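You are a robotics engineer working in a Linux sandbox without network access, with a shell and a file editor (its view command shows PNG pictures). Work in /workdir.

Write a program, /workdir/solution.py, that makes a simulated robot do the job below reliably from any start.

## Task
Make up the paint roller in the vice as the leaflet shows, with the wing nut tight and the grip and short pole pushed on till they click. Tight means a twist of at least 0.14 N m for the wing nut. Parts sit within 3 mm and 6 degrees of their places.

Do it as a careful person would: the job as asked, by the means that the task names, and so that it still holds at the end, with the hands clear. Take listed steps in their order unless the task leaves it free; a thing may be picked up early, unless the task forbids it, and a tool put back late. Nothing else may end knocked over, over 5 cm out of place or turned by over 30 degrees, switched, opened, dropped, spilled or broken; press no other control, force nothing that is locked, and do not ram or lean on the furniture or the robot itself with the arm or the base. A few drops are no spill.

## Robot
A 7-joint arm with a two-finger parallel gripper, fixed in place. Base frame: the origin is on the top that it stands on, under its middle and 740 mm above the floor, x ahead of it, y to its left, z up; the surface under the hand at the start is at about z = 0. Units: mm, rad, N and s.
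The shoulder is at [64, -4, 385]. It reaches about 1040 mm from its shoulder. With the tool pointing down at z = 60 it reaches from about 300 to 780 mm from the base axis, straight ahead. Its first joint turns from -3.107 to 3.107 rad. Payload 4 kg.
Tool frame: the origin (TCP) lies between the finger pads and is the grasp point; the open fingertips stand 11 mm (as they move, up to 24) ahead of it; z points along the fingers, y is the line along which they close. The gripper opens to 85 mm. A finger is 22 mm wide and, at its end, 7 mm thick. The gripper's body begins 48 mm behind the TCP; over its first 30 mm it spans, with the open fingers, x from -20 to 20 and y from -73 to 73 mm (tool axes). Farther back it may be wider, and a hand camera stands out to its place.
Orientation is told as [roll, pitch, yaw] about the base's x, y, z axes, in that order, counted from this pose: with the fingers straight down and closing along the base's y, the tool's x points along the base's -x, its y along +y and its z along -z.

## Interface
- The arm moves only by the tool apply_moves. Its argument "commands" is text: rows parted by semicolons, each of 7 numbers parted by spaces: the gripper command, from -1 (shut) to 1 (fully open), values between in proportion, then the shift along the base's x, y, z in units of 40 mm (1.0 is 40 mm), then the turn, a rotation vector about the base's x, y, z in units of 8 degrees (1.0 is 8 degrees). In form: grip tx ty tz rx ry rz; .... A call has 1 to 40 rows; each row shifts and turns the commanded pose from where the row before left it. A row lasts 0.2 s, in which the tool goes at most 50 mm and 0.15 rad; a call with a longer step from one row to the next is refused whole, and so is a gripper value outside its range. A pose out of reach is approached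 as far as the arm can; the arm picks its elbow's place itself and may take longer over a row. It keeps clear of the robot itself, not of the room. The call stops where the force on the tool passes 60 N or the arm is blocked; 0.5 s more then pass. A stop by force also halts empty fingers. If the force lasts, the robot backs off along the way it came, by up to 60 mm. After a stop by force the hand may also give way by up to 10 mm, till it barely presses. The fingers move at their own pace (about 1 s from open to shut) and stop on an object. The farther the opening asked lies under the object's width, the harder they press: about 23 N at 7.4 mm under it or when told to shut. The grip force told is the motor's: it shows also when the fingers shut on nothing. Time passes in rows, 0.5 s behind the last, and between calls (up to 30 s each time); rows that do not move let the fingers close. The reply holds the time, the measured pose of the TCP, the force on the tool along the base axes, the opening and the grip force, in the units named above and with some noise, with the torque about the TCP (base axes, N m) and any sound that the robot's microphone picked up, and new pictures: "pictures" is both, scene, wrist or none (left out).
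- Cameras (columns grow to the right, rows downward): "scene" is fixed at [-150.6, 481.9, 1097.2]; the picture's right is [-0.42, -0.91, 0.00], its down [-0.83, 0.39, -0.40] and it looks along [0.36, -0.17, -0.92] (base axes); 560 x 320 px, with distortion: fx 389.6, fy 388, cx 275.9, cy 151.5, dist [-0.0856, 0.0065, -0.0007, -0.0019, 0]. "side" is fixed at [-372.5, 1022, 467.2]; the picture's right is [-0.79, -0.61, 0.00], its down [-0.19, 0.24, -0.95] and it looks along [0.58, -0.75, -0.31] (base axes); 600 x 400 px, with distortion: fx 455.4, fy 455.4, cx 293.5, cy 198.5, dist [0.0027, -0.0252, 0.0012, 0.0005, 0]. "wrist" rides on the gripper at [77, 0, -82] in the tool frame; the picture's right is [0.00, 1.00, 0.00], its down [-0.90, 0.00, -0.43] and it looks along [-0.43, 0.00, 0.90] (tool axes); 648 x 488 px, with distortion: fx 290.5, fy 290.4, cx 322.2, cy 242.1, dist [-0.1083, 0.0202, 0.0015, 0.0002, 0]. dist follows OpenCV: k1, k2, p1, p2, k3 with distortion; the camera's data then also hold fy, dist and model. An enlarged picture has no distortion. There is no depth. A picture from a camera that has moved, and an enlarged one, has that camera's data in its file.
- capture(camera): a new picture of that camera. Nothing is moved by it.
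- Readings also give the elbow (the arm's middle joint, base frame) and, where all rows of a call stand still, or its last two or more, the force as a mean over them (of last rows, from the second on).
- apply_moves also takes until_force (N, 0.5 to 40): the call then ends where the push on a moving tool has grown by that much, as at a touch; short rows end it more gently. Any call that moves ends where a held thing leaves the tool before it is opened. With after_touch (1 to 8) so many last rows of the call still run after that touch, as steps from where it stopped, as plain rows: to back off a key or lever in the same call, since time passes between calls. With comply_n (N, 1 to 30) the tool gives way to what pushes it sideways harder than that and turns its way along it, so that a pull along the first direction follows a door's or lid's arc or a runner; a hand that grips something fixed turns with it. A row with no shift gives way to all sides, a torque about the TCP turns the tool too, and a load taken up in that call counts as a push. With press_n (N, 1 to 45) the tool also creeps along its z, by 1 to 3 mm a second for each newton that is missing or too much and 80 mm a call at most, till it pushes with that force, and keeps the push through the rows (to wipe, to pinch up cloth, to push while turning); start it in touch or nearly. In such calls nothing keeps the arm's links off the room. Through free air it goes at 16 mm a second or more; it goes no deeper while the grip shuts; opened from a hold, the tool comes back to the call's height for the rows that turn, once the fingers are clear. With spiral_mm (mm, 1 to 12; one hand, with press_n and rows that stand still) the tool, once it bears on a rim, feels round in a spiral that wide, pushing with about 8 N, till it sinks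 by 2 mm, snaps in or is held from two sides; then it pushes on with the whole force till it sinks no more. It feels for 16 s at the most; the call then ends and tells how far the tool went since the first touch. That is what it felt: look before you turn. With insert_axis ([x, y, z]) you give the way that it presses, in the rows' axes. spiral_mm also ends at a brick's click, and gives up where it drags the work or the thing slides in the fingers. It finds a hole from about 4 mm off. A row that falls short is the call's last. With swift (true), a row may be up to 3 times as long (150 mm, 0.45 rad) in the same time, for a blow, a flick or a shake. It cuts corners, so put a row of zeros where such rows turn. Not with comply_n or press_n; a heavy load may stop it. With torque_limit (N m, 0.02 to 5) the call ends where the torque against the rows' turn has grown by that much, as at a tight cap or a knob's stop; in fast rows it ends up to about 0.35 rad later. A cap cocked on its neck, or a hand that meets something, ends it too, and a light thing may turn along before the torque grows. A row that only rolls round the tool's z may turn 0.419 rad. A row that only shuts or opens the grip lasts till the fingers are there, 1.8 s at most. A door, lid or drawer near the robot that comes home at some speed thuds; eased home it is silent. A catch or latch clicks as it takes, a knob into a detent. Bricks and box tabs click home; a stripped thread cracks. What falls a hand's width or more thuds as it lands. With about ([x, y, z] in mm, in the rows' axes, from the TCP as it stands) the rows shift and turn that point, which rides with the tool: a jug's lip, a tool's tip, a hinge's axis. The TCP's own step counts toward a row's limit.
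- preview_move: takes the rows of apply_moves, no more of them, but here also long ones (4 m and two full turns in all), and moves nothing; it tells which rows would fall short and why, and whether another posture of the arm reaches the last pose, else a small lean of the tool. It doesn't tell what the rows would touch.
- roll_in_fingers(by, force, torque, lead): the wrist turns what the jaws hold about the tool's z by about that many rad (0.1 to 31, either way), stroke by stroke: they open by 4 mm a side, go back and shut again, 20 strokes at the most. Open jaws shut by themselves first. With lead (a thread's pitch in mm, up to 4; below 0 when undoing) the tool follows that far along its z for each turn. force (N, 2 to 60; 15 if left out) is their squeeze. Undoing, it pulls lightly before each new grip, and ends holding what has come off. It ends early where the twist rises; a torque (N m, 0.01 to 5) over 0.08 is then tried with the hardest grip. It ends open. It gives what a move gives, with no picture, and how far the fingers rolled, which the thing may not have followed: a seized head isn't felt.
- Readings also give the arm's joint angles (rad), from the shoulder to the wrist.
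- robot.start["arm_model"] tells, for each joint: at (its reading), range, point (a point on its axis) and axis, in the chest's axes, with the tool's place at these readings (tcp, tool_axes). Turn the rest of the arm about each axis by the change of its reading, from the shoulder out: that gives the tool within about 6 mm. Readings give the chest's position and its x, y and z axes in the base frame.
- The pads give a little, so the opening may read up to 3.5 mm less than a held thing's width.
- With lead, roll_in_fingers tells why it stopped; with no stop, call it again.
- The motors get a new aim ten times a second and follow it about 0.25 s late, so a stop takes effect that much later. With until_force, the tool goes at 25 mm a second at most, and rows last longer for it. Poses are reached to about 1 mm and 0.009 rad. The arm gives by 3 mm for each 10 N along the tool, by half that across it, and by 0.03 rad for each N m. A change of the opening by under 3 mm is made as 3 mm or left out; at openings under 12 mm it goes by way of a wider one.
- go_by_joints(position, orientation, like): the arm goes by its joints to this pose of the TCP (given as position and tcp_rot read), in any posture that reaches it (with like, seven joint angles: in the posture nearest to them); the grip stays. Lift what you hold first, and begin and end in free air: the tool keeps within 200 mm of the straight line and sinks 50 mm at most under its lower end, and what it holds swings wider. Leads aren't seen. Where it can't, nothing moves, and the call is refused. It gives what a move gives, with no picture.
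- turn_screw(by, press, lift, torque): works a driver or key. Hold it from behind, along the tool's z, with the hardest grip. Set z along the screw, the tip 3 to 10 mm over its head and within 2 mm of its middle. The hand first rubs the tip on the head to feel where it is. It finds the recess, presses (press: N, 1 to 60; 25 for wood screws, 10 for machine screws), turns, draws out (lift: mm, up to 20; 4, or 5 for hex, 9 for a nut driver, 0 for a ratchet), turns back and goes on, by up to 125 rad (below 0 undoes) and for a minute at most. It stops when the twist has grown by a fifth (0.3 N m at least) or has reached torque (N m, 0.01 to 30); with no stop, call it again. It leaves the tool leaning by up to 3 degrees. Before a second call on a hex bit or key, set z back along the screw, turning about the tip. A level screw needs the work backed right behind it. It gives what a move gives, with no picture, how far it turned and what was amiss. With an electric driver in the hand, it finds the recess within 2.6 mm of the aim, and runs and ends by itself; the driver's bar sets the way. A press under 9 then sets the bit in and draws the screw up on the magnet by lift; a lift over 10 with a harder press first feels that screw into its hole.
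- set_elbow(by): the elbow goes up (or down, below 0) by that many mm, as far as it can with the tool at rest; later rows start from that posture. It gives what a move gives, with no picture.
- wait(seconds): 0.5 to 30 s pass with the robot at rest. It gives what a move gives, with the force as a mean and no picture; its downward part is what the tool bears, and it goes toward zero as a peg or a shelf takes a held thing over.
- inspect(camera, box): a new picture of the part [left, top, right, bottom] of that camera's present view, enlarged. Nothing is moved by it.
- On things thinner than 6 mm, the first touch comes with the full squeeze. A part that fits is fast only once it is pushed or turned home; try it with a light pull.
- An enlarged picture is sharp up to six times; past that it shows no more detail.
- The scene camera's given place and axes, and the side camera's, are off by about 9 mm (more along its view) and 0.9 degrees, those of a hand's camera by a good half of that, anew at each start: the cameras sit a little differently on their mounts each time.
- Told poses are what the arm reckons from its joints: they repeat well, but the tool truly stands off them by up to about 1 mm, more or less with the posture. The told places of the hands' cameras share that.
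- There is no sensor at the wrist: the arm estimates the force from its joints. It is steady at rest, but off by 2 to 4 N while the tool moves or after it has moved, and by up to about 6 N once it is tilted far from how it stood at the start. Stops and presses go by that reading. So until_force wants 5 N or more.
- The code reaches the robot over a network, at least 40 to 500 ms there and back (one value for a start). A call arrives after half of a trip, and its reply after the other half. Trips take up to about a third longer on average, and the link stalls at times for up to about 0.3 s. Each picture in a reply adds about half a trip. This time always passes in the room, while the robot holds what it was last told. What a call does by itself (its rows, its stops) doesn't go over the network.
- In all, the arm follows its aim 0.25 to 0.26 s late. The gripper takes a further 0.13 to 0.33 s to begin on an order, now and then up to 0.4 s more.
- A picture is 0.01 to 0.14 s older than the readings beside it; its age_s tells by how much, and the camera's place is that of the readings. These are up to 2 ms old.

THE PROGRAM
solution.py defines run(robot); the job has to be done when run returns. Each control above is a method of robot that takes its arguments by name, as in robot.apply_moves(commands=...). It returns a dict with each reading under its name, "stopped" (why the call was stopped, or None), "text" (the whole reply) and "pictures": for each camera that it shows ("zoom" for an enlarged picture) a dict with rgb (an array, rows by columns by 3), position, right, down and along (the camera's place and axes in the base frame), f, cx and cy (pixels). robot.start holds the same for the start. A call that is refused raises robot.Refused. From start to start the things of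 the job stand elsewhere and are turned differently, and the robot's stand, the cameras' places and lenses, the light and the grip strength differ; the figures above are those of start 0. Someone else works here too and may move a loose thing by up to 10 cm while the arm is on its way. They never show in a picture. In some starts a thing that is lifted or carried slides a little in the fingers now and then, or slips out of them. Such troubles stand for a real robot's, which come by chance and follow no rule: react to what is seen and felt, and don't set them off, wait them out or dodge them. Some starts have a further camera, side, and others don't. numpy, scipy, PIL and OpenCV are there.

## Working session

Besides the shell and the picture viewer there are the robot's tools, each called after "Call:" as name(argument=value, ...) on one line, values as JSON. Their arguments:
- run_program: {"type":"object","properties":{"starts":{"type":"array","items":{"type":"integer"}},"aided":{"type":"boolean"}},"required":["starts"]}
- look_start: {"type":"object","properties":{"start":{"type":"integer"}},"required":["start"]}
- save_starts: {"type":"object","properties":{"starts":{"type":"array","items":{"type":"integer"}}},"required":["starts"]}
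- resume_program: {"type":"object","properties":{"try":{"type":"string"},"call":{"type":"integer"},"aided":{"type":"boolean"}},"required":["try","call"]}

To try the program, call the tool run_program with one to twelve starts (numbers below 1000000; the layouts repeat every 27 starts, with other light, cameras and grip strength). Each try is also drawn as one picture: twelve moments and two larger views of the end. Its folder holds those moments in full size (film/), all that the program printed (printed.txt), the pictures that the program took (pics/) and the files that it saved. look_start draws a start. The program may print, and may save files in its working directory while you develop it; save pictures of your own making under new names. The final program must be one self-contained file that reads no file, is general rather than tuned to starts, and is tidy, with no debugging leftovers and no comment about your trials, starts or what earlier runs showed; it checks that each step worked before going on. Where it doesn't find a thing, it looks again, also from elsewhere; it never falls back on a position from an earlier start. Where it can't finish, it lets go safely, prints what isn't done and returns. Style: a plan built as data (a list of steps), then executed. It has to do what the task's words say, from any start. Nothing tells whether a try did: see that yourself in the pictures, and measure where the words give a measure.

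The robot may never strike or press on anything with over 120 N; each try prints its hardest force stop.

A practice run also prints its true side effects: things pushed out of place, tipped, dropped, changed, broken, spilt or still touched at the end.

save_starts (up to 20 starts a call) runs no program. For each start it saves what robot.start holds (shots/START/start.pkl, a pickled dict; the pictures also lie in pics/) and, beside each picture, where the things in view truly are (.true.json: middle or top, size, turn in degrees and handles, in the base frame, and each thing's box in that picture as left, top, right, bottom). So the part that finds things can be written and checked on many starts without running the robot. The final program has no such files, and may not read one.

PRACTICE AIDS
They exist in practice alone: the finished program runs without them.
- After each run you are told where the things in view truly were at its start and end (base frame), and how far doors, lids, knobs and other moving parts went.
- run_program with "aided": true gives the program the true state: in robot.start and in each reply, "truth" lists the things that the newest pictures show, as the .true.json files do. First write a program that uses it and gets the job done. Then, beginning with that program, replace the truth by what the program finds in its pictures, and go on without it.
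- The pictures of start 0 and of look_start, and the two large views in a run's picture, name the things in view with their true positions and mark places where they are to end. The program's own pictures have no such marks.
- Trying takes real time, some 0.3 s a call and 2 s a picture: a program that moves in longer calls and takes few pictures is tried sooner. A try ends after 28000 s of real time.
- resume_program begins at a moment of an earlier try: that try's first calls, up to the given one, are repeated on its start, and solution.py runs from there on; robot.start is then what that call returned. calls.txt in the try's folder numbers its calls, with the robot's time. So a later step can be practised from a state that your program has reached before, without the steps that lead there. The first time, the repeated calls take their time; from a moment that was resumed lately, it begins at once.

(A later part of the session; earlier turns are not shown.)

```bash
cd /workdir; cat src/b_kin.py src/f_arm.py; cat dev/t52.py dev/t61.py dev/tail_common.py dev/build.py
```

```text
# ---------------------------------------------------------------- kinematics

class Kinematics:
    """The arm's chain, from robot.start. All methods work on stacks of postures."""

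    def __init__(self, start):
        model = start["arm_model"]
        self.zero = np.array(model["at"], float)
        self.limit = np.array(model["range"], float)
        chest = np.array(start["chest position"], float)
        self.points = np.array(model["point"], float) + chest
        self.axes = unit(np.array(model["axis"], float))
        self.tool = frame_at(model["tcp"] + chest, Rotation.from_matrix(np.transpose(model["tool_axes"])).as_matrix())
        self.points, self.axes, self.tool = (a[0] for a in self.chain(np.zeros((1, 7))))
        self.zero = np.zeros(7)
        self.shoulder = vec(*self.points[0, :2], self.points[1, 2])
        self.upper, self.fore, self.hand = np.diff(np.r_[self.points[[1, 3, 5], 2], self.tool[2, 3]])

    def chain(self, q):
        """Points on the joints' axes, those axes, and the tool's frame."""
        rot, shift = np.tile(np.eye(3), (len(q), 1, 1)), np.zeros((len(q), 3))
        points, axes = [], []
        for point, axis, angle in zip(self.points, self.axes, (q - self.zero).T):
            points.append(rot @ point + shift)
            axes.append(rot @ axis)
            rot = rot @ turn(angle[:, None] * axis)
            shift = points[-1] - rot @ point
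        return np.stack(points, 1), np.stack(axes, 1), frame_at(shift, rot) @ self.tool

    def follow(self, q, frame, rounds=3):
        """The postures nearest to q with the tool at this frame, and whether they get there."""
        for left in range(rounds, -1, -1):
            points, axes, tool = self.chain(q)
            tcp = tool[:, :3, 3]
            error = np.c_[(frame[..., :3, 3] - tcp) / 1000, turn_between(tool[:, :3, :3], frame[..., :3, :3])]
            if left:
                jac = np.concatenate([np.cross(axes, tcp[:, None] - points) / 1000, axes], -1)
                square = jac.transpose(0, 2, 1) @ jac + 1e-5 * np.eye(6)
                q = q + np.clip((jac @ np.linalg.solve(square, error[..., None]))[..., 0], -0.5, 0.5)
        return q, np.abs(error).max(-1) < 0.002

    def solve(self, frame, swivel, flip):
        """Postures with the elbow swung by swivel from upright; flip (1 or -1) is the wrist's bend."""
        reach = frame[:3, 3] - self.hand * frame[:3, 2] - self.shoulder
        line, span = unit(reach), length(reach)
        along = (span ** 2 + self.upper ** 2 - self.fore ** 2) / (2 * span)
        out = turn(np.outer(swivel, line)) @ unit(UP - line * line[2])
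        upper = unit(line * along + out * np.sqrt(max(self.upper ** 2 - along ** 2, 1.0)))
        q = np.zeros((len(swivel), 7))
        q[:, 0], q[:, 1] = bearing(upper.T), np.arccos(upper[:, 2])
        rot = turn(q[:, :1] * UP) @ turn(q[:, 1:2] * Y)
        for joint, link, sign in ((2, unit(reach - self.upper * upper), 1), (4, frame[None, :3, 2], flip)):
            local = (link[:, None] @ rot)[:, 0].T
            q[:, joint], q[:, joint + 1] = -bearing(sign * local), sign * np.arccos(np.clip(local[2], -1, 1))
            rot = rot @ turn(-q[:, joint, None] * UP) @ turn(q[:, joint + 1, None] * Y)
        rest = rot.transpose(0, 2, 1) @ frame[:3, :3] @ self.tool[:3, :3].T
        q[:, 6] = -bearing(rest[:, :, 0].T)
        return self.follow(q, frame)

    def room(self, q):
        """How far each posture is from the nearest end of a joint's range."""
        return np.minimum(q - self.limit[:, 0], self.limit[:, 1] - q).min(-1)


# ---------------------------------------------------------------- the arm

ROOMY = 25.0
OVER_LOOSE_THINGS = 165.0
JOINT_WEIGHTS = vec(1.5, 1.5, 1, 1, 0.7, 0.7, 0.4)
COLUMN = Body((rod((60, 0, 0), (60, 0, 440), 58),), frame=np.eye(4))
STAND = Body((box((-112, 112), (-132, 222), (0, 102)), rod((-60, 175, 0), (-50, 180, 860), 50),
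              box((-115, 55), (110, 260), (800, 950))), frame=np.eye(4))


def gaps(points, radii, bodies):
    """For each set of balls (n x m x 3, with m radii): the least gap to the bodies, ROOMY at most."""
    least = np.full(len(points), ROOMY)
    for group in (radii < 12, radii >= 12):
        if group.any():
            chosen = points[:, group]
            for body in bodies:
                distance = body.distance(chosen.reshape(-1, 3), ROOMY + radii[group].max())
                least = np.minimum(least, (distance.reshape(chosen.shape[:2]) - radii[group]).min(1))
    return least


def lowest(frames, balls):
    """The height of the lowest of the balls, which ride on each of these frames."""
    return (out_of(frames, balls[:, :3])[..., 2] - balls[:, 3]).min(1)


def skin(body):
    """Points all over a body, as balls without size."""
    eyes = out_of(body.frame, [5000 * heading(angle) for angle in around(3)])
    coarse = replace(body, step=9.0)
    return np.insert(np.unique(np.concatenate([coarse.edges(eye)[0] for eye in eyes]).round(1), axis=0), 3, 0, 1)


@dataclass(frozen=True, eq=False)
class Route:
    """A way (frames of the tool, with straight moves between them) and the posture to begin it in."""
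    cost: float
    way: np.ndarray
    posture: np.ndarray


class Arm:
    """Moves the arm, clear of the bodies in `things` (name: body)."""

    def __init__(self, robot, things):
        self.robot, self.things, self.kinematics = robot, things, Kinematics(robot.start)
        self.reply, self.opening, self.load, self.heard = robot.start, 85.0, None, ""
        self.aim, self.chance = self.measured, np.random.default_rng(0)

    @property
    def measured(self):
        return frame_at(self.reply["position"], Rotation.from_euler("xyz", self.reply["tcp_rot"]).as_matrix() @ TOOL_DOWN)

    @property
    def joints(self):
        return np.array(self.reply["joint angles"], float)

    @property
    def width(self):
        return float(self.reply["grip_width"])

    @property
    def force(self):
        return np.array(self.reply.get("mean force", self.reply["contact_force"]), float)

    def bodies(self, skip=()):
        return [COLUMN, STAND] + [body for name, body in self.things.items() if name not in skip]

    def balls(self):
        """The hand as it is now, with what it holds, in the tool's frame."""
        return np.r_[hand_balls(self.width), skin(self.load)] if self.load else hand_balls(self.width)

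    def hand_gap(self, frames, balls, skip=()):
        """The gap left round balls that ride on the tool, at each frame; below 0 where they hit the top."""
        above = lowest(frames, balls)
        return np.where(above < -0.2, above, gaps(out_of(frames, balls[:, :3]), balls[:, 3], self.bodies(skip)))

    def link_gap(self, q):
        """The gap left round the links, for each posture."""
        points, _, tool = self.kinematics.chain(q)
        shoulder, elbow, wrist = points[:, 1], points[:, 3], points[:, 5]
        upper = np.linspace(shoulder, elbow, 9, axis=1)[:, 2:]
        lower = np.concatenate([np.linspace(elbow, wrist, 7, axis=1),
                                np.linspace(wrist, tool[:, :3, 3], 7, axis=1)[:, 1:4]], 1)
        hand = out_of(tool, [(0, 0, -10), (30, 0, -80)])
        folded = length(hand[:, :, None] - upper[:, None]).min((1, 2)) - 135
        return np.min([gaps(upper, np.full(7, 64.0), self.bodies()[1:]), folded, lower[..., 2].min(1) - 60,
                       gaps(lower, np.r_[np.full(7, 58.0), 52, 50, 48], self.bodies())], 0)

    def posture_for(self, way):
        """The best posture in which to begin a way of straight moves, and its cost; None if there is none."""
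        swivel = np.tile([0, 0.3, -0.3, 0.6, -0.6, 0.9, -0.9, 1.25, -1.25], 2)
        first, good = self.kinematics.solve(way[0], swivel, np.repeat([1, -1], 9))
        good &= self.kinematics.room(first) > 0.08
        if not good.any():
            return None
        track, cost, good = [first[good]], np.abs(swivel[good]), good[good]
        for start, end in zip(way, way[1:]):
            for frame in between(start, end, 35, 0.2):
                q, reached = self.kinematics.follow(track[-1], frame)
                good &= reached & (np.abs(q - track[-1]).max(1) < 0.45)
                track.append(q)
        track = np.array(track)
        room = self.kinematics.room(track).min(0)
        gap = self.link_gap(track.reshape(-1, 7)).reshape(len(track), -1).min(0)
        good &= (room > 0.08) & (gap > 0) & (track[..., 3].min(0) > 0.3)
        cost += (0.25 * length((track[0] - self.joints) * JOINT_WEIGHTS) + 4 * np.maximum(0.3 - room, 0)
                 + 1 - gap / ROOMY)
        best = np.argmin(np.where(good, cost, np.inf))
        return (track[0, best], cost[best]) if good[best] else None

    def choose(self, options, slack=1.0):
        """Of options (cost, way), the cheapest route that the arm can follow, or None."""
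        best = None
        for cost, way in sorted(options, key=lambda option: option[0]):
            if best and cost + slack >= best.cost:
                break
            found = self.posture_for(way)
            if found and (not best or cost + found[1] < best.cost):
                best = Route(cost + found[1], np.array(way), found[0])
        return best

    def path_to(self, goal, height):
        """Postures from here to the goal with free straight joint moves between them, or None.

        Away from its ends the path keeps the hand above this height."""
        kinematics, balls, ends = self.kinematics, self.balls(), np.array([self.joints, goal])
        end_tools = kinematics.chain(ends)[2]
        hand_gaps, link_gaps = self.hand_gap(end_tools, balls), self.link_gap(ends)

        def free(q):
            tool = kinematics.chain(q)[2]
            apart = tool[:, None, :3, 3] - end_tools[:, :3, 3]
            for_hand = np.minimum((hand_gaps - 3 + 0.15 * length(apart)).min(1), 18)
            for_links = np.minimum((link_gaps - 5 + 30 * length((q[:, None] - ends)[..., :4])).min(1), 8)
            floor = np.minimum((lowest(end_tools, balls) - 5 + 0.8 * length(apart[..., :2])).min(1), height)
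            return (self.hand_gap(tool, balls) > for_hand) & (self.link_gap(q) > for_links) & (lowest(tool, balls) > floor)

        raised = [kinematics.follow(ends, shifted(end_tools, rise * UP - back * end_tools[:, :3, 2]), 8)[0]
                  for rise, back in itertools.product((0, 60, 150, 280), (0, 60, 140))][1:]
        upright = [np.linspace(*ends, 5) * vec(1, 0, 1, 0, 1, 1, 1) + vec(0, lean, 0, bend, 0, 0, 0)
                   for lean, bend in itertools.product((0.05, 0.4), (0.7, 1.3))]
        middles = ends[0] + self.chance.random((120, 1)) * (ends[1] - ends[0])
        middles += self.chance.normal(size=(120, 7)) * self.chance.random((120, 1)) * 0.7 - vec(0, 0.3, 0, 0.2, 0, 0, 0)
        swung = [ends + angle * joint for angle in (0.25, -0.25, 0.6, -0.6) for joint in np.eye(7)[:3]]
        nodes = np.concatenate(raised + upright + swung + [middles])
        nodes = np.r_[ends, nodes[(kinematics.room(nodes) > 0.06) & free(nodes)]]
        places, checked = kinematics.chain(nodes)[2][:, :3, 3], set()
        spans = length((nodes[:, None] - nodes) * JOINT_WEIGHTS)
        costs = 0.5 * spans + length(places[:, None] - places) / 200 + 0.15
        for _ in range(600):
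            total, before = dijkstra(costs, indices=1, return_predecessors=True)
            if not np.isfinite(total[0]):
                break
            path = [0]
            while path[-1] != 1:
                path.append(before[path[-1]])
            for a, b in set(zip(path, path[1:])) - checked:
                if not free(np.linspace(nodes[a], nodes[b], int(6 + spans[a, b] / 0.035))[1:-1]).all():
                    costs[a, b] = costs[b, a] = np.inf
                    break
                checked.add((a, b))
            else:
                return nodes[path]
        return None

    def travel(self, route):
        """Go through free air to the beginning of a route."""
        for height in (OVER_LOOSE_THINGS, 18, 18):
            path = self.path_to(route.posture, height)
            if path is not None:
                break
        else:
            raise Failed("there is no free way for the arm")
        for start, end in zip(path, path[1:]):
            for q in np.linspace(start, end, 2 + int(np.abs((end - start) * JOINT_WEIGHTS).max() / 0.7))[1:]:
                self.hop(q, route.way[0] if np.allclose(q, route.posture) else None)

    def hop(self, q, frame=None, splits=3):
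        """Go by the joints to a posture near by; in shorter hops if the robot refuses."""
        frame = self.kinematics.chain(q[None])[2][0] if frame is None else frame
        angles = Rotation.from_matrix(frame[:3, :3] @ TOOL_DOWN).as_euler("xyz")
        try:
            self.aim = frame
            self.call("go_by_joints", position=frame[:3, 3].tolist(), orientation=angles.tolist(), like=q.tolist())
        except Failed:
            note("hop refused", self.joints, q, self.measured[:3, 3], frame[:3, 3])
            if not splits:
                raise
            self.hop((self.joints + q) / 2, None, splits - 1)
            self.hop(q, frame, splits - 1)
        self.expect_arrival()

    def call(self, control, **arguments):
        try:
            self.reply = getattr(self.robot, control)(**arguments)
        except self.robot.Refused as refusal:
            self.aim = self.measured
            raise Failed(f"the robot refused a move: {refusal}") from None
        self.heard += str(self.reply.get("heard", ""))
        if self.ended_early:
            self.aim = self.measured

    @property
    def ended_early(self):
        return bool(self.reply["stopped"]) or "out of reach" in self.reply["text"]

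    def expect_arrival(self):
        if self.ended_early:
            raise Failed(f"a move ended early: {self.reply['stopped'] or 'out of reach'}")

    def rows(self, frames, rest=1, **options):
        """Lead the tool through these frames, one a row, and rest; tells whether nothing stopped it."""
        grip, rows = self.opening / 42.5 - 1, []
        for frame in [*frames, *[frames[-1] if len(frames) else self.aim] * rest]:
            shift, twist = frame[:3, 3] - self.aim[:3, 3], turn_between(self.aim[:3, :3], frame[:3, :3])
            rows.append(" ".join(f"{value:.5f}" for value in (grip, *shift / 40, *np.degrees(twist) / 8)))
            self.aim = frame
        for first in range(0, len(rows), 40):
            self.call("apply_moves", commands="; ".join(rows[first:first + 40]), **options)
            if self.ended_early:
                return False
        return True

    def move(self, frame, step=15.0):
        """Go straight to a frame."""
        self.rows(between(self.aim, frame, step, 0.1))
        self.expect_arrival()

    def steer(self, frame):
        """Go straight to a frame near by, and make up for what the arm misses it by."""
        self.move(frame, 6.0)
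        for _ in range(2):
            measured = self.measured
            miss, twist = frame[:3, 3] - measured[:3, 3], turn_between(measured[:3, :3], frame[:3, :3])
            if 0.35 < length(miss) + 50 * length(twist) < 3:
                self.move(frame_at(self.aim[:3, 3] + 0.7 * miss, turn(0.7 * twist) @ self.aim[:3, :3]))

    def feel(self, frame, force, step):
        """Go straight toward a frame till the push grows by this force; tells whether it got there."""
        return self.rows(between(self.aim, frame, step, 0.05), 2, until_force=force)

    def relax(self):
        """Stop pushing on whatever is in touch."""
        self.rows([self.measured])

    def set_opening(self, opening):
        self.opening = float(np.clip(opening, 0, 85))
        self.rows([])
        self.rows([], 2)
exec(open('dev/st.py').read())
W={'spacer':'spacer','lower hub':'hub','upper hub':'hub','sleeve':'sleeve','wing nut':'nut','grip':'grip','pole':'pole'}
def case(f):
    d=pickle.load(open(f,'rb')); n=d['name']
    if n[0]=='wire' or not d['truth']: return None
    part=[p for p in PARTS if p.name==n[1]][0]; body=part.body.at(d['frame'])
    V=[View(dict(rgb=v['rgb'],position=v['frame'][:3,3],right=v['frame'][:3,0],down=v['frame'][:3,1],along=v['frame'][:3,2],f=v['lens'][0,0],fy=v['lens'][1,1],cx=v['lens'][0,2]+.5,cy=v['lens'][1,2]+.5,dist=v['dist']),hand=v['hand']) for v in d['views']]
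    others=[COLUMN,STAND]+[KNOWN[k].at(fr) for k,fr in d['things'].items() if k in KNOWN and k not in ('room',part.name)]
    true=any(W[n[1]] in t['name'] and length(vec(*t['centre'])-body.middle)<6 for t in d['truth'])
    return n[0],part,body,V,others,true,n[-1]
if __name__=='__main__':
  for f in ['030_start63/show027','030_start63/show012','030_start63/show007','030_start63/show009','025_start36/show035','025_start32/show060','025_start36/show026','030_start56/show043','030_start62/show021','030_start56/show053','030_start56/show006','030_start62/show003']:
    kind,part,body,V,others,true,s=case(f'runs/{f}.pkl')
    for v in V:
        p,dr=body.edges(v.eye); own=v.shows(p,[body]); sh=v.shows(p,[body,*others])
        if sh.sum()<3: print(f,'hidden'); continue
        ac,gap,clear,sc=nearest_edges(v,p[sh],dr[sh],1,(.5,1.5,1.5))
        fnd=lambda g,c:(c*np.exp(-.5*(g/(sc/3))**2)).mean()
        ch=[fnd(*nearest_edges(v,p[sh]+o*ac,dr[sh],1,(.5,1.5,1.5))[1:3]) for o in (-5,-2,2,5)]
        px=v.project(p[sh]); t=v.sample(v.tones,px[None])[0]
        print(f,kind,part.name,true,round(s,2),'own',own.sum(),'shown',sh.sum(),'found %.2f'%fnd(gap,clear),'chance',np.round(ch,2),'clear',np.percentile(clear,[25,50,75]),'light %.1f'%np.median(t[:,0]),'mm/px %.2f'%(1/np.median(length(v.project(p[sh]+ac)-px))))
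exec(open('dev/sv.py').read())
run,first,n,name=sys.argv[1],int(sys.argv[2]),int(sys.argv[3]),sys.argv[4]; at=vec(*eval(sys.argv[5]))
job,V=survey(run,first,6,n); part=[p for p in PARTS if p.name==name][0]; job.things.pop(name,None)
top=topmap(job,V); known=job.scene.known(name+' cradles')
G=top.guesses(part,known); seen=[]
for m,b in G:
    if all(length((b.middle-o)[:2])>22 for o in seen):
        seen.append(b.middle); print(round(m,2),b.middle,b.frame[2,2].round(1),'<<<<' if length(b.middle[:2]-at)<20 else '')
    if len(seen)>14: break
c=((at-top.plan.corner[:2])/2).astype(int); T=top.tones(10,known)
cut=lambda im:cv2.resize(im[c[1]-40:c[1]+40,c[0]-40:c[0]+40],(300,300),interpolation=cv2.INTER_NEAREST)
L=(np.repeat(likeness(T,part)[...,None],3,2)*255).clip(0,255).astype(np.uint8)
row=[cv2.resize(tone_im(T),(300,300)),cut(tone_im(T)),cut(L),cv2.resize(L,(300,300))]
crops=[]
for v in V:
    u=v.project(vec(*at,7)).astype(int); p=np.pad(v.rgb[:,:,::-1],((40,40),(40,40),(0,0))); u=np.clip(u,0,(647,487))
    crops.append(cv2.resize(p[u[1]:u[1]+80,u[0]:u[0]+80],(200,200),interpolation=cv2.INTER_CUBIC))
cv2.imwrite('pics/m.png',np.vstack([np.hstack(row),np.hstack(crops)]))


# ---- development only
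import time, pickle, base64, traceback, builtins
np.set_printoptions(precision=2, suppress=True, linewidth=220)
T0 = time.time(); SHOWN = [0]; CALLS = [0]; NOTED = [None]; LOG = open('log.txt', 'w')
def note(*things):
    NOTED[0] = [t for t in things if isinstance(t, (str, float))]
    builtins.print(f"[{time.time()-T0:.0f}s c{CALLS[0]}]", *[round(float(t), 2) if isinstance(t, (float, np.floating)) else str(t).replace('\n', '') for t in things], file=LOG, flush=True)
def print(*things):
    builtins.print(*things); note(*things)
def show(views, *bodies):
    ims = []
    for v in views:
        im = v.rgb[:, :, ::-1].copy()
        for b in bodies:
            p, d = b.edges(v.eye); sh = v.shows(p, [b])
            for u in v.project(p[sh]): cv2.circle(im, (int(u[0]*16), int(u[1]*16)), 20, (0, 255, 0), -1, cv2.LINE_AA, 4)
        ims.append(cv2.resize(im, (648, 488)))
    SHOWN[0] += 1
    cv2.imwrite(f"show{SHOWN[0]:03d}.jpg", np.hstack(ims))
    pickle.dump(dict(views=[dict(rgb=v.rgb, frame=v.frame, lens=v.lens, dist=v.dist, hand=v.hand) for v in views], frame=bodies[0].frame, name=NOTED[0], tool=JOB[0].arm.measured, things={k: b.frame for k, b in JOB[0].things.items()}, truth=JOB[0].arm.robot.now, load=JOB[0].arm.load and JOB[0].arm.load.frame), open(f"show{SHOWN[0]:03d}.pkl", "wb"))
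    word = {'spacer': 'spacer', 'lower hub': 'hub', 'upper hub': 'hub', 'sleeve': 'sleeve', 'wing nut': 'nut', 'grip': 'grip', 'pole': 'pole'}.get(NOTED[0][1] if len(NOTED[0]) > 1 else '', '?')
    builtins.print("          show", SHOWN[0], bodies[0].middle, [(t['centre'], t['yaw'], t['tilt']) for t in JOB[0].arm.robot.now if word in t['name'] and length(vec(*t['centre']) - bodies[0].middle) < 40], file=LOG, flush=True)
class Spy:
    def __init__(s, robot): s.r = robot; s.start = robot.start; s.Refused = robot.Refused; s.now = []
    def __getattr__(s, name):
        f = getattr(s.r, name)
        def call(**kw):
            r = f(**kw)
            CALLS[0] += name != 'preview_move'
            if r.get('pictures'): s.now = r.get('truth') or []
            if r.get('stopped') or r.get('heard'): note('   ', name, (r.get('stopped') or '')[:70], r.get('heard'), r.get('position'), r.get('contact_force'))
            return r
        return call
JOB = [None]; STATE = LOST = None
KNOWN = dict(vice=VICE, wire=WIRE, room=ROOM, leaflet=LEAFLET, **{p.name: p.body for p in PARTS}, **{p.name + ' cradles': cradles_at(p.cradles) for p in PARTS if p.cradles})
def dump(job, number):
    st = dict(job.arm.robot.start); st['pictures'] = {'wrist': dict(st['pictures']['wrist'], rgb=None)}
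    pickle.dump(dict(start=st, number=number, calls=CALLS[0], bench=job.scene.bench, mounted=[p.name for p in job.scene.mounted], mount=job.eyes.mount, places=job.eyes.places,
                     things={k: b.frame if k in KNOWN else [(s.outline, s.high[2]) for s in b.solids] for k, b in job.things.items()}, aim=job.arm.aim, opening=job.arm.opening), open(f'state{number}.pkl', 'wb'))
real_carry_out = carry_out
def carry_out(step, job):
    number = (PLAN + [LAST_STEP]).index(step)
    if STATE and number < STATE['number'] or number >= STOP: return True
    dump(job, number); note('==== step', number, step.words, 't', job.arm.reply['t'])
    return real_carry_out(step, job)
RealJob, real_run, STOP = Job, run, 99
def Job(robot):
    if STATE:
        now = robot.start; robot.start = STATE['start']; robot.start['pictures']['wrist']['rgb'] = np.zeros((488, 648, 3), np.uint8)
    job = JOB[0] = RealJob(robot)
    if STATE:
        CALLS[0] = STATE['calls']; job.arm.reply = now if 'position' in now else robot.r.wait(seconds=0.5); CALLS[0] += 'position' not in now
        job.arm.aim, job.arm.opening = STATE['aim'], STATE['opening']; job.things.clear()
        job.things.update({k: KNOWN[k].at(f) if k in KNOWN else Body(tuple(Slab(o, 0, h) for o, h in f), frame=np.eye(4)) for k, f in STATE['things'].items()})
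        job.scene.bench, job.scene.mounted = STATE['bench'], [p for n in STATE['mounted'] for p in PARTS if p.name == n]
        job.eyes.mount, job.eyes.places = STATE['mount'], STATE['places']
        if LOST:
            CALLS[0] += LOST[1] - STATE['calls']; job.arm.aim, job.arm.opening = job.arm.measured, job.arm.width
            job.things.pop(LOST[0]); job.part = [p for p in PARTS if p.name == LOST[0]][0]
    return job
def run(robot):
    try: real_run(Spy(robot))
    except Exception: note(traceback.format_exc()); raise
    note('end t', JOB[0].arm.reply['t'])
DROPS = 0
real_hop, real_bring, TO_DROP = Arm.hop, RealJob.bring, [None, False]
def bring(self, part):
    TO_DROP[1] = True
    try: return real_bring(self, part)
    finally: TO_DROP[1] = False
def hop(self, q, frame=None, splits=3):
    if TO_DROP[0] is None:
        import random
        rng = random.Random(time.time()); TO_DROP[0] = rng.sample(DROPPABLE, DROPS); note('to drop', TO_DROP[0])
    if TO_DROP[1] and JOB[0].part.name in TO_DROP[0] and (frame is not None or np.random.random() < 0.4):
        TO_DROP[0].remove(JOB[0].part.name)
        real_hop(self, self.joints + np.random.uniform(0.1, 0.9) * (q - self.joints))
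        self.call('apply_moves', commands='; '.join([f'{min(1, (self.width + 16) / 42.5 - 1):.3f} 0 0 0 0 0 0'] * 6))
        note('DROPPED', JOB[0].part.name, self.measured[:3, 3])
        raise Failed('dropped for practice')
    real_hop(self, q, frame, splits)
Arm.hop, RealJob.bring = hop, bring
DROPPABLE = [p.name for p in PARTS]
"""build.py [RUN STEP [STOP]] | final"""
import sys,glob,pickle,base64,re
src=''.join(open(f).read() for f in sorted(glob.glob('/workdir/src/*.py')))
if sys.argv[1:]==['final']:
    src=''.join(l for l in src.splitlines(True) if not re.match(r'\s*(note|show)\(',l))
else:
    src+=open('/workdir/dev/tail_common.py').read()
    if len(sys.argv)>2:
        raw=open(f'/workdir/runs/{sys.argv[1]}/state{sys.argv[2]}.pkl','rb').read()
        src+=f'STATE = pickle.loads(base64.b64decode({base64.b64encode(raw)!r}))\n'; print('call',pickle.loads(raw)['calls'])
    if len(sys.argv)>3: src+=f'STOP = {sys.argv[3]}\n'
import os
if os.environ.get('EXTRA'): src+=os.environ['EXTRA']+'\n'
open('/workdir/solution.py','w').write(src); compile(src,'s','exec')
```

```bash
cd /workdir; cat dev/st.py dev/sv.py dev/shw.py; grep -n "examine\|Trouble\|====" runs/034_start85/log.txt | head -90
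```

```text
exec(open('dev/opt.py').read())
def note(*a): print(*a)
def show(*a): pass
class Fake:
    def __init__(s,st): s.start=st
KNOWN = dict(vice=VICE, wire=WIRE, room=ROOM, leaflet=LEAFLET, **{p.name: p.body for p in PARTS}, **{p.name + ' cradles': cradles_at(p.cradles) for p in PARTS if p.cradles})
def state(run,n):
    S=pickle.load(open(f'runs/{run}/state{n}.pkl','rb')); S['start']['pictures']['wrist']['rgb']=np.zeros((488,648,3),np.uint8)
    job=Job(Fake(S['start'])); job.things.clear()
    job.things.update({k: KNOWN[k].at(f) if k in KNOWN else Body(tuple(Slab(o, 0, h) for o, h in f), frame=np.eye(4)) for k, f in S['things'].items()})
    job.scene.bench, job.scene.mounted = S['bench'], [p for n in S['mounted'] for p in PARTS if p.name == n]
    job.eyes.mount, job.eyes.places = S['mount'], S['places']
    return job
def plot(job,out='/workdir/pics/m.png',extra=()):
    im=np.full((1000,1000,3),255,np.uint8); o=job.scene.bench[:3,3]
    for k,b in [*job.things.items(),('stand',STAND),*extra]:
        if k=='room' or not b.solids: continue
        for p in replace(b,step=2.).edges(b.frame[:3,3]+5000*UP)[0]:
            cv2.circle(im,(int(500+p[0]-o[0]),int(500-p[1]+o[1])),1,(0,0,255) if k=='clutter' else (0,0,0),-1)
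    if out: cv2.imwrite(out,im)
    return im
lean=lambda g:round(np.degrees(np.arctan2(-g.tool[0,2],-g.tool[2,2])))
exec(open('dev/st.py').read())
import os
def note(*a): pass
def survey(run,first=None,count=10,n=2):
    """job at state n, and the look-over views"""
    job=state(run,n); cam=job.eyes.camera
    first=pickle.load(open(f'runs/{run}/state1.pkl','rb'))['calls'] if first is None else first
    fs=[f for f in sorted(glob.glob(f'runs/{run}/pics/*_wrist.png')) if int(os.path.basename(f)[:3])>first][:count]
    V=[]
    for f in fs:
        v=View(load(f),job.eyes.mount); b=hand_balls(85); b=b[b[:,2]>-80]
        v.hand=np.c_[out_of(v.told@inverse(cam),b[:,:3]),b[:,3]+1]; V.append(v)
    return job,V
def topmap(job,V): return Map(V,job.scene.bench,[STAND,COLUMN,*job.scene.named('vice','room','leaflet')])
def tone_im(t):
    l,a,b=t[...,0],t[...,1],t[...,2]; g=l-(a-b)/3; 
    return np.clip(np.exp(np.stack([g-b,g,g+a],-1))*150,0,255).astype(np.uint8)
import sys,cv2,numpy as np
run=sys.argv[1]; w=int(sys.argv[2]); ims=[]
for k in sys.argv[3:]:
    i=cv2.imread(f'/workdir/runs/{run}/show{int(k):03d}.jpg') if k[0]!='p' else cv2.resize(cv2.imread(__import__('glob').glob(f'/workdir/runs/{run}/pics/{int(k[1:]):03d}_*.png')[0]),(648,488))
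    for j in range(0,i.shape[1],648):
        t=cv2.resize(i[:,j:j+648],(w,w*3//4),interpolation=cv2.INTER_AREA); cv2.putText(t,k,(4,20),0,0.7,(255,255,0),2); ims.append(t)
n=min(len(ims),1950//w)
while len(ims)%n: ims.append(ims[0]*0)
cv2.imwrite('/workdir/pics/m.png',np.vstack([np.hstack(ims[i:i+n]) for i in range(0,len(ims),n)]))
1:[0s c0] ==== step 0 find the vice t 0.0
4:[14s c5] ==== step 1 find the parts t 5.3
7:[214s c65] examine sleeve [363.15 167.85  75.  ] [0. 0. 1.] 0.74 [0.5]
9:[291s c73] examine pole [673.18 -97.19  30.  ] [ 0.71 -0.7   0.  ] 0.64 [0.64, 0.15, 0.04, 0.04, 0.04, 0.04]
11:[410s c81] examine grip [ 424.17 -133.2    30.  ] [-0.69  0.72  0.  ] 0.11 [0.12, 0.12, 0.09, 0.09, 0.09, 0.09]
13:[456s c90] examine grip [167.16 401.55  14.51] [-0.74  0.68  0.02] 0.12 [0.09, 0.05, 0.05, 0.02, 0.02, 0.0]
15:[467s c94] examine grip [122.92 408.87  30.  ] [ 0.99 -0.16  0.  ] 0.06 [0.07, 0.06, 0.05, 0.05, 0.05, 0.04]
17:[475s c98] examine grip [115.3  399.09  30.  ] [-0.4   0.92  0.  ] 0.08 [0.07, 0.07, 0.06, 0.06, 0.05, 0.04]
19:[484s c102] examine grip [106.17 417.3   14.51] [ 0.24 -0.97  0.02] 0.05 [0.07, 0.05, 0.04, 0.04, 0.03, 0.03]
21:[492s c106] examine grip [-56.01 348.57  14.34] [ 0.69 -0.72  0.02] 0.1 [0.08, 0.07, 0.06, 0.05, 0.05, 0.04]
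23:[522s c114] examine lower hub [189.69 149.25  14.  ] [-0. -0. -1.] 0.85 [0.44, 0.11, 0.1, 0.09, 0.07, 0.07]
25:[584s c124] examine upper hub [197.01 -10.89  20.  ] [ 0.95  0.01 -0.31] 0.04 [0.05, 0.05, 0.04, 0.03, 0.02, 0.02]
27:[628s c133] examine spacer [416.94 270.5    5.05] [0. 0. 1.] 0.79 [0.53, 0.13, 0.13, 0.12, 0.11, 0.04]
29:[688s c141] examine wing nut [514.8   64.14   7.  ] [-1.    0.07  0.  ] 0.69 [0.53, 0.52, 0.51, 0.22, 0.13, 0.1]
31:[710s c141] ==== step 2 measure the roller's wire t 420.0
34:[726s c161] ==== step 3 put the spacer on the axle t 470.6
43:[787s c182] Trouble, trying to put the spacer on the axle: dropped for practice.
46:[875s c223] examine sleeve [363.05 167.86  75.  ] [0. 0. 1.] 0.74 [0.61]
48:[944s c231] examine pole [673.83 -97.45  30.  ] [ 0.71 -0.71  0.  ] 0.68 [0.67, 0.22, 0.06, 0.03, 0.02, 0.02]
50:[1025s c239] examine grip [ 423.57 -136.22   14.51] [ 0.62 -0.79  0.02] 0.11 [0.09, 0.08, 0.08, 0.06, 0.06, 0.06]
52:[1060s c248] examine grip [167.33 401.75  14.51] [ 0.69 -0.73  0.02] 0.11 [0.1, 0.07, 0.03, 0.03, 0.03, 0.02]
54:[1069s c252] examine grip [156.03 403.81  30.  ] [-0.98  0.21  0.  ] 0.08 [0.07, 0.06, 0.06, 0.05, 0.05, 0.05]
56:[1108s c261] examine grip [-53.17 346.59  14.34] [ 0.68 -0.73  0.02] 0.07 [0.07, 0.03, 0.03, 0.03, 0.03, 0.01]
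58:[1145s c269] examine grip [ 70.75 374.77  14.51] [-1.    0.04  0.02] 0.08 [0.06, 0.04, 0.04, 0.04, 0.03, 0.03]
60:[1182s c282] examine grip [  36.5  -200.87   30.  ] [-0.68  0.73  0.  ] 0.08 [0.08, 0.08, 0.03, 0.01, 0.0, -0.01]
62:[1208s c292] examine lower hub [189.49 149.71  14.  ] [-0. -0. -1.] 0.85 [0.57, 0.14, 0.11, 0.11, 0.09, 0.08]
64:[1223s c297] examine upper hub [198.11  -9.16  20.  ] [-0.15 -0.94 -0.31] 0.08 [0.07, 0.07, 0.06, 0.04, 0.04, 0.04]
66:[1253s c306] examine spacer [415.4  265.5    5.05] [0. 0. 1.] 0.79 [0.71, 0.1, 0.09, 0.09, 0.09, 0.04]
68:[1308s c314] examine wing nut [514.98  64.39   7.  ] [-1.    0.06  0.  ] 0.72 [0.64, 0.63, 0.62, 0.27, 0.13, 0.09]
82:[1395s c354] ==== step 4 put the lower hub on the axle t 987.0
83:[1470s c392] examine sleeve [363.12 167.94  75.  ] [0. 0. 1.] 0.76 [0.59]
85:[1525s c400] examine pole [674.32 -97.88  30.  ] [ 0.71 -0.71  0.  ] 0.7 [0.68, 0.12, 0.07, 0.06, 0.04, 0.04]
87:[1597s c408] examine grip [ 422.85 -134.94   30.  ] [-0.72  0.69  0.  ] 0.17 [0.14, 0.12, 0.09, 0.08, 0.08, 0.07]
89:[1635s c417] examine grip [167.08 401.55  14.51] [-0.74  0.67  0.02] 0.13 [0.1, 0.08, 0.06, 0.06, 0.05, 0.05]
91:[1644s c421] examine grip [ 75.8  349.3   14.51] [-0.87  0.5   0.02] 0.09 [0.08, 0.07, 0.05, 0.05, 0.04, 0.04]
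93:[1652s c424] examine grip [ 10.96 407.8   14.69] [-0.59  0.81  0.02] 0.1 [0.07, 0.04, 0.03, 0.03, 0.03, 0.03]
95:[1688s c433] examine grip [-51.74 345.74  14.34] [ 0.68 -0.74  0.02] 0.07 [0.05, 0.04, 0.03, 0.02, 0.01, 0.01]
97:[1724s c441] examine grip [142.07 410.92  14.51] [-0.86  0.51  0.02] 0.09 [0.04, 0.03, 0.03, 0.02, 0.02, 0.02]
99:[1747s c450] examine lower hub [189.68 149.4   14.  ] [-0. -0. -1.] 0.84 [0.5, 0.12, 0.1, 0.09, 0.08, 0.07]
101:[1759s c455] examine upper hub [197.98  -9.61  20.  ] [-0.18 -0.93 -0.31] 0.08 [0.08, 0.07, 0.07, 0.06, 0.05, 0.04]
103:[1810s c463] examine wing nut [514.79  64.13   7.  ] [-1.    0.07  0.  ] 0.69 [0.49, 0.49, 0.31, 0.24, 0.13, 0.1]
106:[1816s c463] Trouble, trying to put the lower hub on the axle: the lower hub is not to be found.
107:[1869s c502] examine sleeve [362.99 167.85  75.  ] [0. 0. 1.] 0.75 [0.54]
109:[1896s c511] examine pole [674.3  -97.46  30.  ] [ 0.71 -0.71  0.  ] 0.63 [0.62, 0.16, 0.09, 0.05, 0.05, 0.05]
111:[1930s c519] examine grip [ 425.12 -129.64   30.  ] [ 0.82 -0.58  0.  ] 0.11 [0.09, 0.08, 0.06, 0.06, 0.06, 0.05]
113:[1945s c527] examine grip [ 219.65 -386.45   14.34] [-0.68  0.73  0.02] 0.1 [0.09, 0.09, 0.08, 0.08, 0.01, 0.01]
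115:[1962s c535] examine grip [  27.26 -191.9    30.  ] [-0.68  0.73  0.  ] 0.09 [0.08, 0.07, 0.03, 0.02, -0.0, 0.0]
117:[1968s c544] examine grip [120.08 434.44  14.51] [ 0.8  -0.6   0.02] 0.1 [0.08, 0.07, 0.06, 0.05, 0.04, 0.04]
119:[1982s c551] examine grip [172.21 396.4   14.34] [-0.72  0.69  0.02] 0.1 [0.05, 0.03, 0.03, 0.01]
121:[1999s c558] examine grip [ 88.95 389.83  30.  ] [-0.37 -0.93  0.  ] 0.05 [0.05, 0.04, 0.04, 0.04, 0.03, 0.03]
123:[2015s c566] examine lower hub [189.59 149.22  14.  ] [-0. -0. -1.] 0.84 [0.47, 0.09, 0.08, 0.08, 0.07, 0.07]
125:[2030s c576] examine upper hub [182.11 -18.3   14.  ] [0. 0. 1.] 0.84 [0.1, 0.07, 0.04, 0.04, 0.03, 0.03]
127:[2057s c586] examine wing nut [514.94  64.04   7.  ] [-1.    0.07  0.  ] 0.71 [0.6, 0.6, 0.59, 0.29, 0.13, 0.1]
141:[2099s c625] ==== step 5 put the sleeve on the lower hub t 1830.9
149:[2115s c645] Trouble, trying to put the sleeve on the lower hub: dropped for practice.
152:[2165s c691] examine sleeve [361.83 167.54  75.  ] [0. 0. 1.] 0.76 [0.64]
154:[2193s c700] examine pole [674.44 -97.65  30.  ] [ 0.71 -0.71  0.  ] 0.64 [0.58, 0.14, 0.07, 0.06, 0.04, 0.04]
156:[2216s c708] examine grip [ 422.98 -136.7    14.51] [ 0.61 -0.79  0.02] 0.14 [0.11, 0.09, 0.09, 0.07, 0.07, 0.05]
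158:[2229s c717] examine grip [139.79 412.55  14.51] [-0.86  0.5   0.02] 0.07 [0.04, 0.04, 0.02]
160:[2248s c727] examine grip [ 212.37 -379.01   14.51] [ 0.74 -0.67  0.02] 0.1 [0.1, 0.1, 0.09, 0.08, 0.02, 0.01]
162:[2264s c735] examine grip [  21.96 -186.25   30.  ] [-0.69  0.72  0.  ] 0.09 [0.08, 0.08, 0.01, -0.0, -0.0, -0.0]
164:[2271s c744] examine grip [120.8  434.89  14.16] [ 0.79 -0.61  0.02] 0.1 [0.08, 0.06, 0.05, 0.05, 0.05, 0.04]
166:[2286s c751] examine grip [ 89.35 449.1   30.  ] [ 0.71 -0.7   0.  ] 0.07 [0.07, 0.07, 0.06, 0.05, 0.05, 0.04]
168:[2301s c760] examine upper hub [189.69 149.24  14.  ] [ 0. -0. -1.] 0.85 [0.4, 0.11, 0.07, 0.07, 0.06, 0.06]
170:[2326s c768] examine wing nut [514.86  64.03   7.  ] [-1.    0.06  0.  ] 0.7 [0.62, 0.61, 0.26, 0.25, 0.13, 0.09]
192:[2380s c813] ==== step 6 put the upper hub in the sleeve t 2359.6
206:[2403s c847] ==== step 7 put the wing nut on the axle t 2432.3
223:[2433s c889] ==== step 8 tighten the wing nut t 2507.4
286:[2584s c1050] ==== step 9 push the grip on till it clicks t 2913.8
287:[2623s c1088] examine pole [674.24 -97.63  30.  ] [ 0.71 -0.71  0.  ] 0.68 [0.66, 0.19, 0.05, 0.05, 0.03, 0.03]
289:[2646s c1096] examine grip [ 416.72 -124.07   14.16] [ 0.7  -0.71  0.02] 0.14 [0.14, 0.12, 0.1, 0.09, 0.08, 0.06]
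291:[2662s c1105] examine grip [167.2  402.03  14.51] [ 0.69 -0.73  0.02] 0.11 [0.11, 0.09, 0.08, 0.08, 0.05, 0.04]
293:[2666s c1109] examine grip [132.55 425.33  14.16] [ 0.77 -0.63  0.02] 0.06 [0.06, 0.06, 0.06, 0.05, 0.05, 0.05]
295:[2669s c1112] examine grip [ 69.95 368.92  14.51] [ 1.   -0.09  0.02] 0.08 [0.08, 0.07, 0.05, 0.05, 0.05, 0.04]
297:[2682s c1121] examine grip [-51.58 345.75  14.34] [ 0.68 -0.74  0.02] 0.08 [0.06, 0.03, 0.03, 0.02, 0.02]
299:[2687s c1125] examine grip [ 11.14 407.82  14.69] [-0.59  0.81  0.02] 0.1 [0.08, 0.04, 0.04, 0.03, 0.03, 0.03]
302:[2690s c1125] Trouble, trying to push the grip on till it clicks: the grip is not to be found.
303:[2732s c1163] examine pole [674.16 -97.71  30.  ] [ 0.71 -0.71  0.  ] 0.68 [0.64, 0.19, 0.06, 0.06, 0.05, 0.04]
305:[2756s c1172] examine grip [ 416.76 -124.27   14.16] [ 0.7  -0.71  0.02] 0.15 [0.15, 0.09, 0.09, 0.09, 0.08, 0.07]
307:[2771s c1181] examine grip [  33.2  -197.54   30.  ] [-0.69  0.72  0.  ] 0.09 [0.08, 0.06, 0.01, 0.01, 0.01, 0.0]
309:[2787s c1194] examine grip [159.06 398.42  30.  ] [-0.78  0.63  0.  ] 0.09 [0.02, 0.02, 0.02]
311:[2803s c1201] examine grip [142.44 410.77  14.51] [-0.86  0.51  0.02] 0.1 [0.07, 0.04, 0.03, 0.03, 0.03, 0.03]
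313:[2819s c1209] examine grip [ 99.15 397.86  30.  ] [-0.85 -0.53  0.  ] 0.06 [0.06, 0.05, 0.05, 0.04, 0.04, 0.03]
315:[2834s c1216] examine grip [ 89.89 450.11  30.  ] [ 0.57 -0.82  0.  ] 0.08 [0.07, 0.06, 0.06, 0.04, 0.03, 0.03]
318:[2838s c1216] Trouble, trying to push the grip on till it clicks: the grip is not to be found.
319:[2879s c1256] examine pole [673.62 -97.31  30.  ] [ 0.71 -0.7   0.  ] 0.69 [0.69, 0.22, 0.07, 0.06, 0.04, 0.03]
321:[2896s c1264] examine grip [ 420.34 -134.87   30.  ] [ 0.71 -0.7   0.  ] 0.74 [0.64, 0.13, 0.11, 0.09, 0.08, 0.08]
342:[2921s c1300] ==== step 10 push the pole in till it clicks t 3613.7
359:[2941s c1335] ==== step 11 let go and take the hand clear t 3680.1
```

```bash
cd /workdir; cat dev/opt.py | head -30; python3 dev/t61.py 034_start85 5 2 grip "(420,-135)"; cp pics/m.png pics/m1.png; python3 dev/t61.py 034_start85 5 2 "upper hub" "(182,-18)"; python3 -c "
import cv2,numpy as np
cv2.imwrite('pics/m.png',np.vstack([cv2.imread('pics/m1.png'),cv2.imread('pics/m.png')]))"
```

```text
exec(open('dev/lib.py').read())
def loadshow(f):
    d=pickle.load(open(f,'rb')); V=[]
    for v in d['views']:
        T=v['frame']; K=v['lens']
        V.append(View(dict(rgb=v['rgb'],position=T[:3,3],right=T[:3,0],down=T[:3,1],along=T[:3,2],f=K[0,0],fy=K[1,1],cx=K[0,2]+.5,cy=K[1,2]+.5,dist=v['dist']),hand=v['hand']))
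    return d['name'],V,d['frame']
def sets(word,least,pat='runs/020_*/show*.pkl'):
    out=[]
    for f in sorted(glob.glob(pat)):
        n=pickle.load(open(f,'rb'))['name']
        if any(word in x for x in n if isinstance(x,str)) and [x for x in n if isinstance(x,float)][-1]>least: out.append(loadshow(f)[1:])
    return out
def tune(make,p,S,steps=(.5,.25,.12),loose=(1,1,1,.01,.01,.01),reach=(1.5,1,.7)):
    p=np.array(p,float); F=[f for _,f in S]
    def ev(p):
        r=[fit(make(p).at(f),V,loose,reach) for (V,_),f in zip(S,F)]
        return np.mean([s for _,s in r]),[b.frame for b,_ in r]
    best,F=ev(p); print('start',best)
    for st in steps:
        for rep in range(2):
            for i in range(len(p)):
                for sg in (1,-1):
                    q=p.copy(); q[i]+=sg*st; r,G=ev(q)
                    if r>best+1e-3: p,best=q,r; break
            best,F=ev(p)
        print(p.round(2).tolist(),round(best,3),flush=True)
    print([make(p).at(f).middle.round(1).tolist() for f in F])
    return p,F
0.8 [ 424.19 -136.95   14.51] 0.0 <<<<
0.51 [135.37 421.59  14.51] 0.0 
0.51 [ 389.56 -436.18   14.51] 0.0 
0.48 [153.42 399.68  30.  ] 0.0 
0.47 [ 77.34 369.4   14.51] 0.0 
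0.46 [111.74 399.89  14.51] 0.0 
0.46 [ 382.03 -413.06   30.  ] 0.0 
0.46 [ 27.56 389.82  30.  ] 0.0 
0.45 [ 83.48 395.05  30.  ] 0.0 
0.45 [ 87.48 445.75  30.  ] 0.0 
0.43 [-77.81 371.05  14.51] 0.0 
0.42 [ 69.56 461.82  14.51] 0.0 
0.41 [ 13.42 409.68  14.51] 0.0 
0.41 [ 441.65 -158.14   14.51] 0.0 
0.41 [ 32.25 451.68  30.  ] 0.0 
0.91 [191.84 149.4   14.  ] -1.0 
0.83 [187.84 -10.6   14.  ] -1.0 <<<<
0.09 [ 105.84 -254.6    20.  ] -0.3 
0.08 [ 115.84 -274.6    20.  ] -0.3 
0.05 [ 141.84 -284.6    20.  ] -0.3 
0.04 [  85.84 -244.6    20.  ] -0.3 
0.03 [ 141.84 -316.6    14.  ] -1.0 
0.02 [349.84 115.4   14.  ] -1.0 
0.02 [261.84 569.4   20.  ] -0.3 
0.02 [ 377.84 -128.6    20.  ] -0.3 
0.02 [155.84 373.4   14.  ] -1.0 
0.02 [-194.16  249.4    20.  ] -0.3 
0.02 [469.84 341.4   20.  ] -0.3 
0.02 [193.84 339.4   14.  ] -1.0 
```

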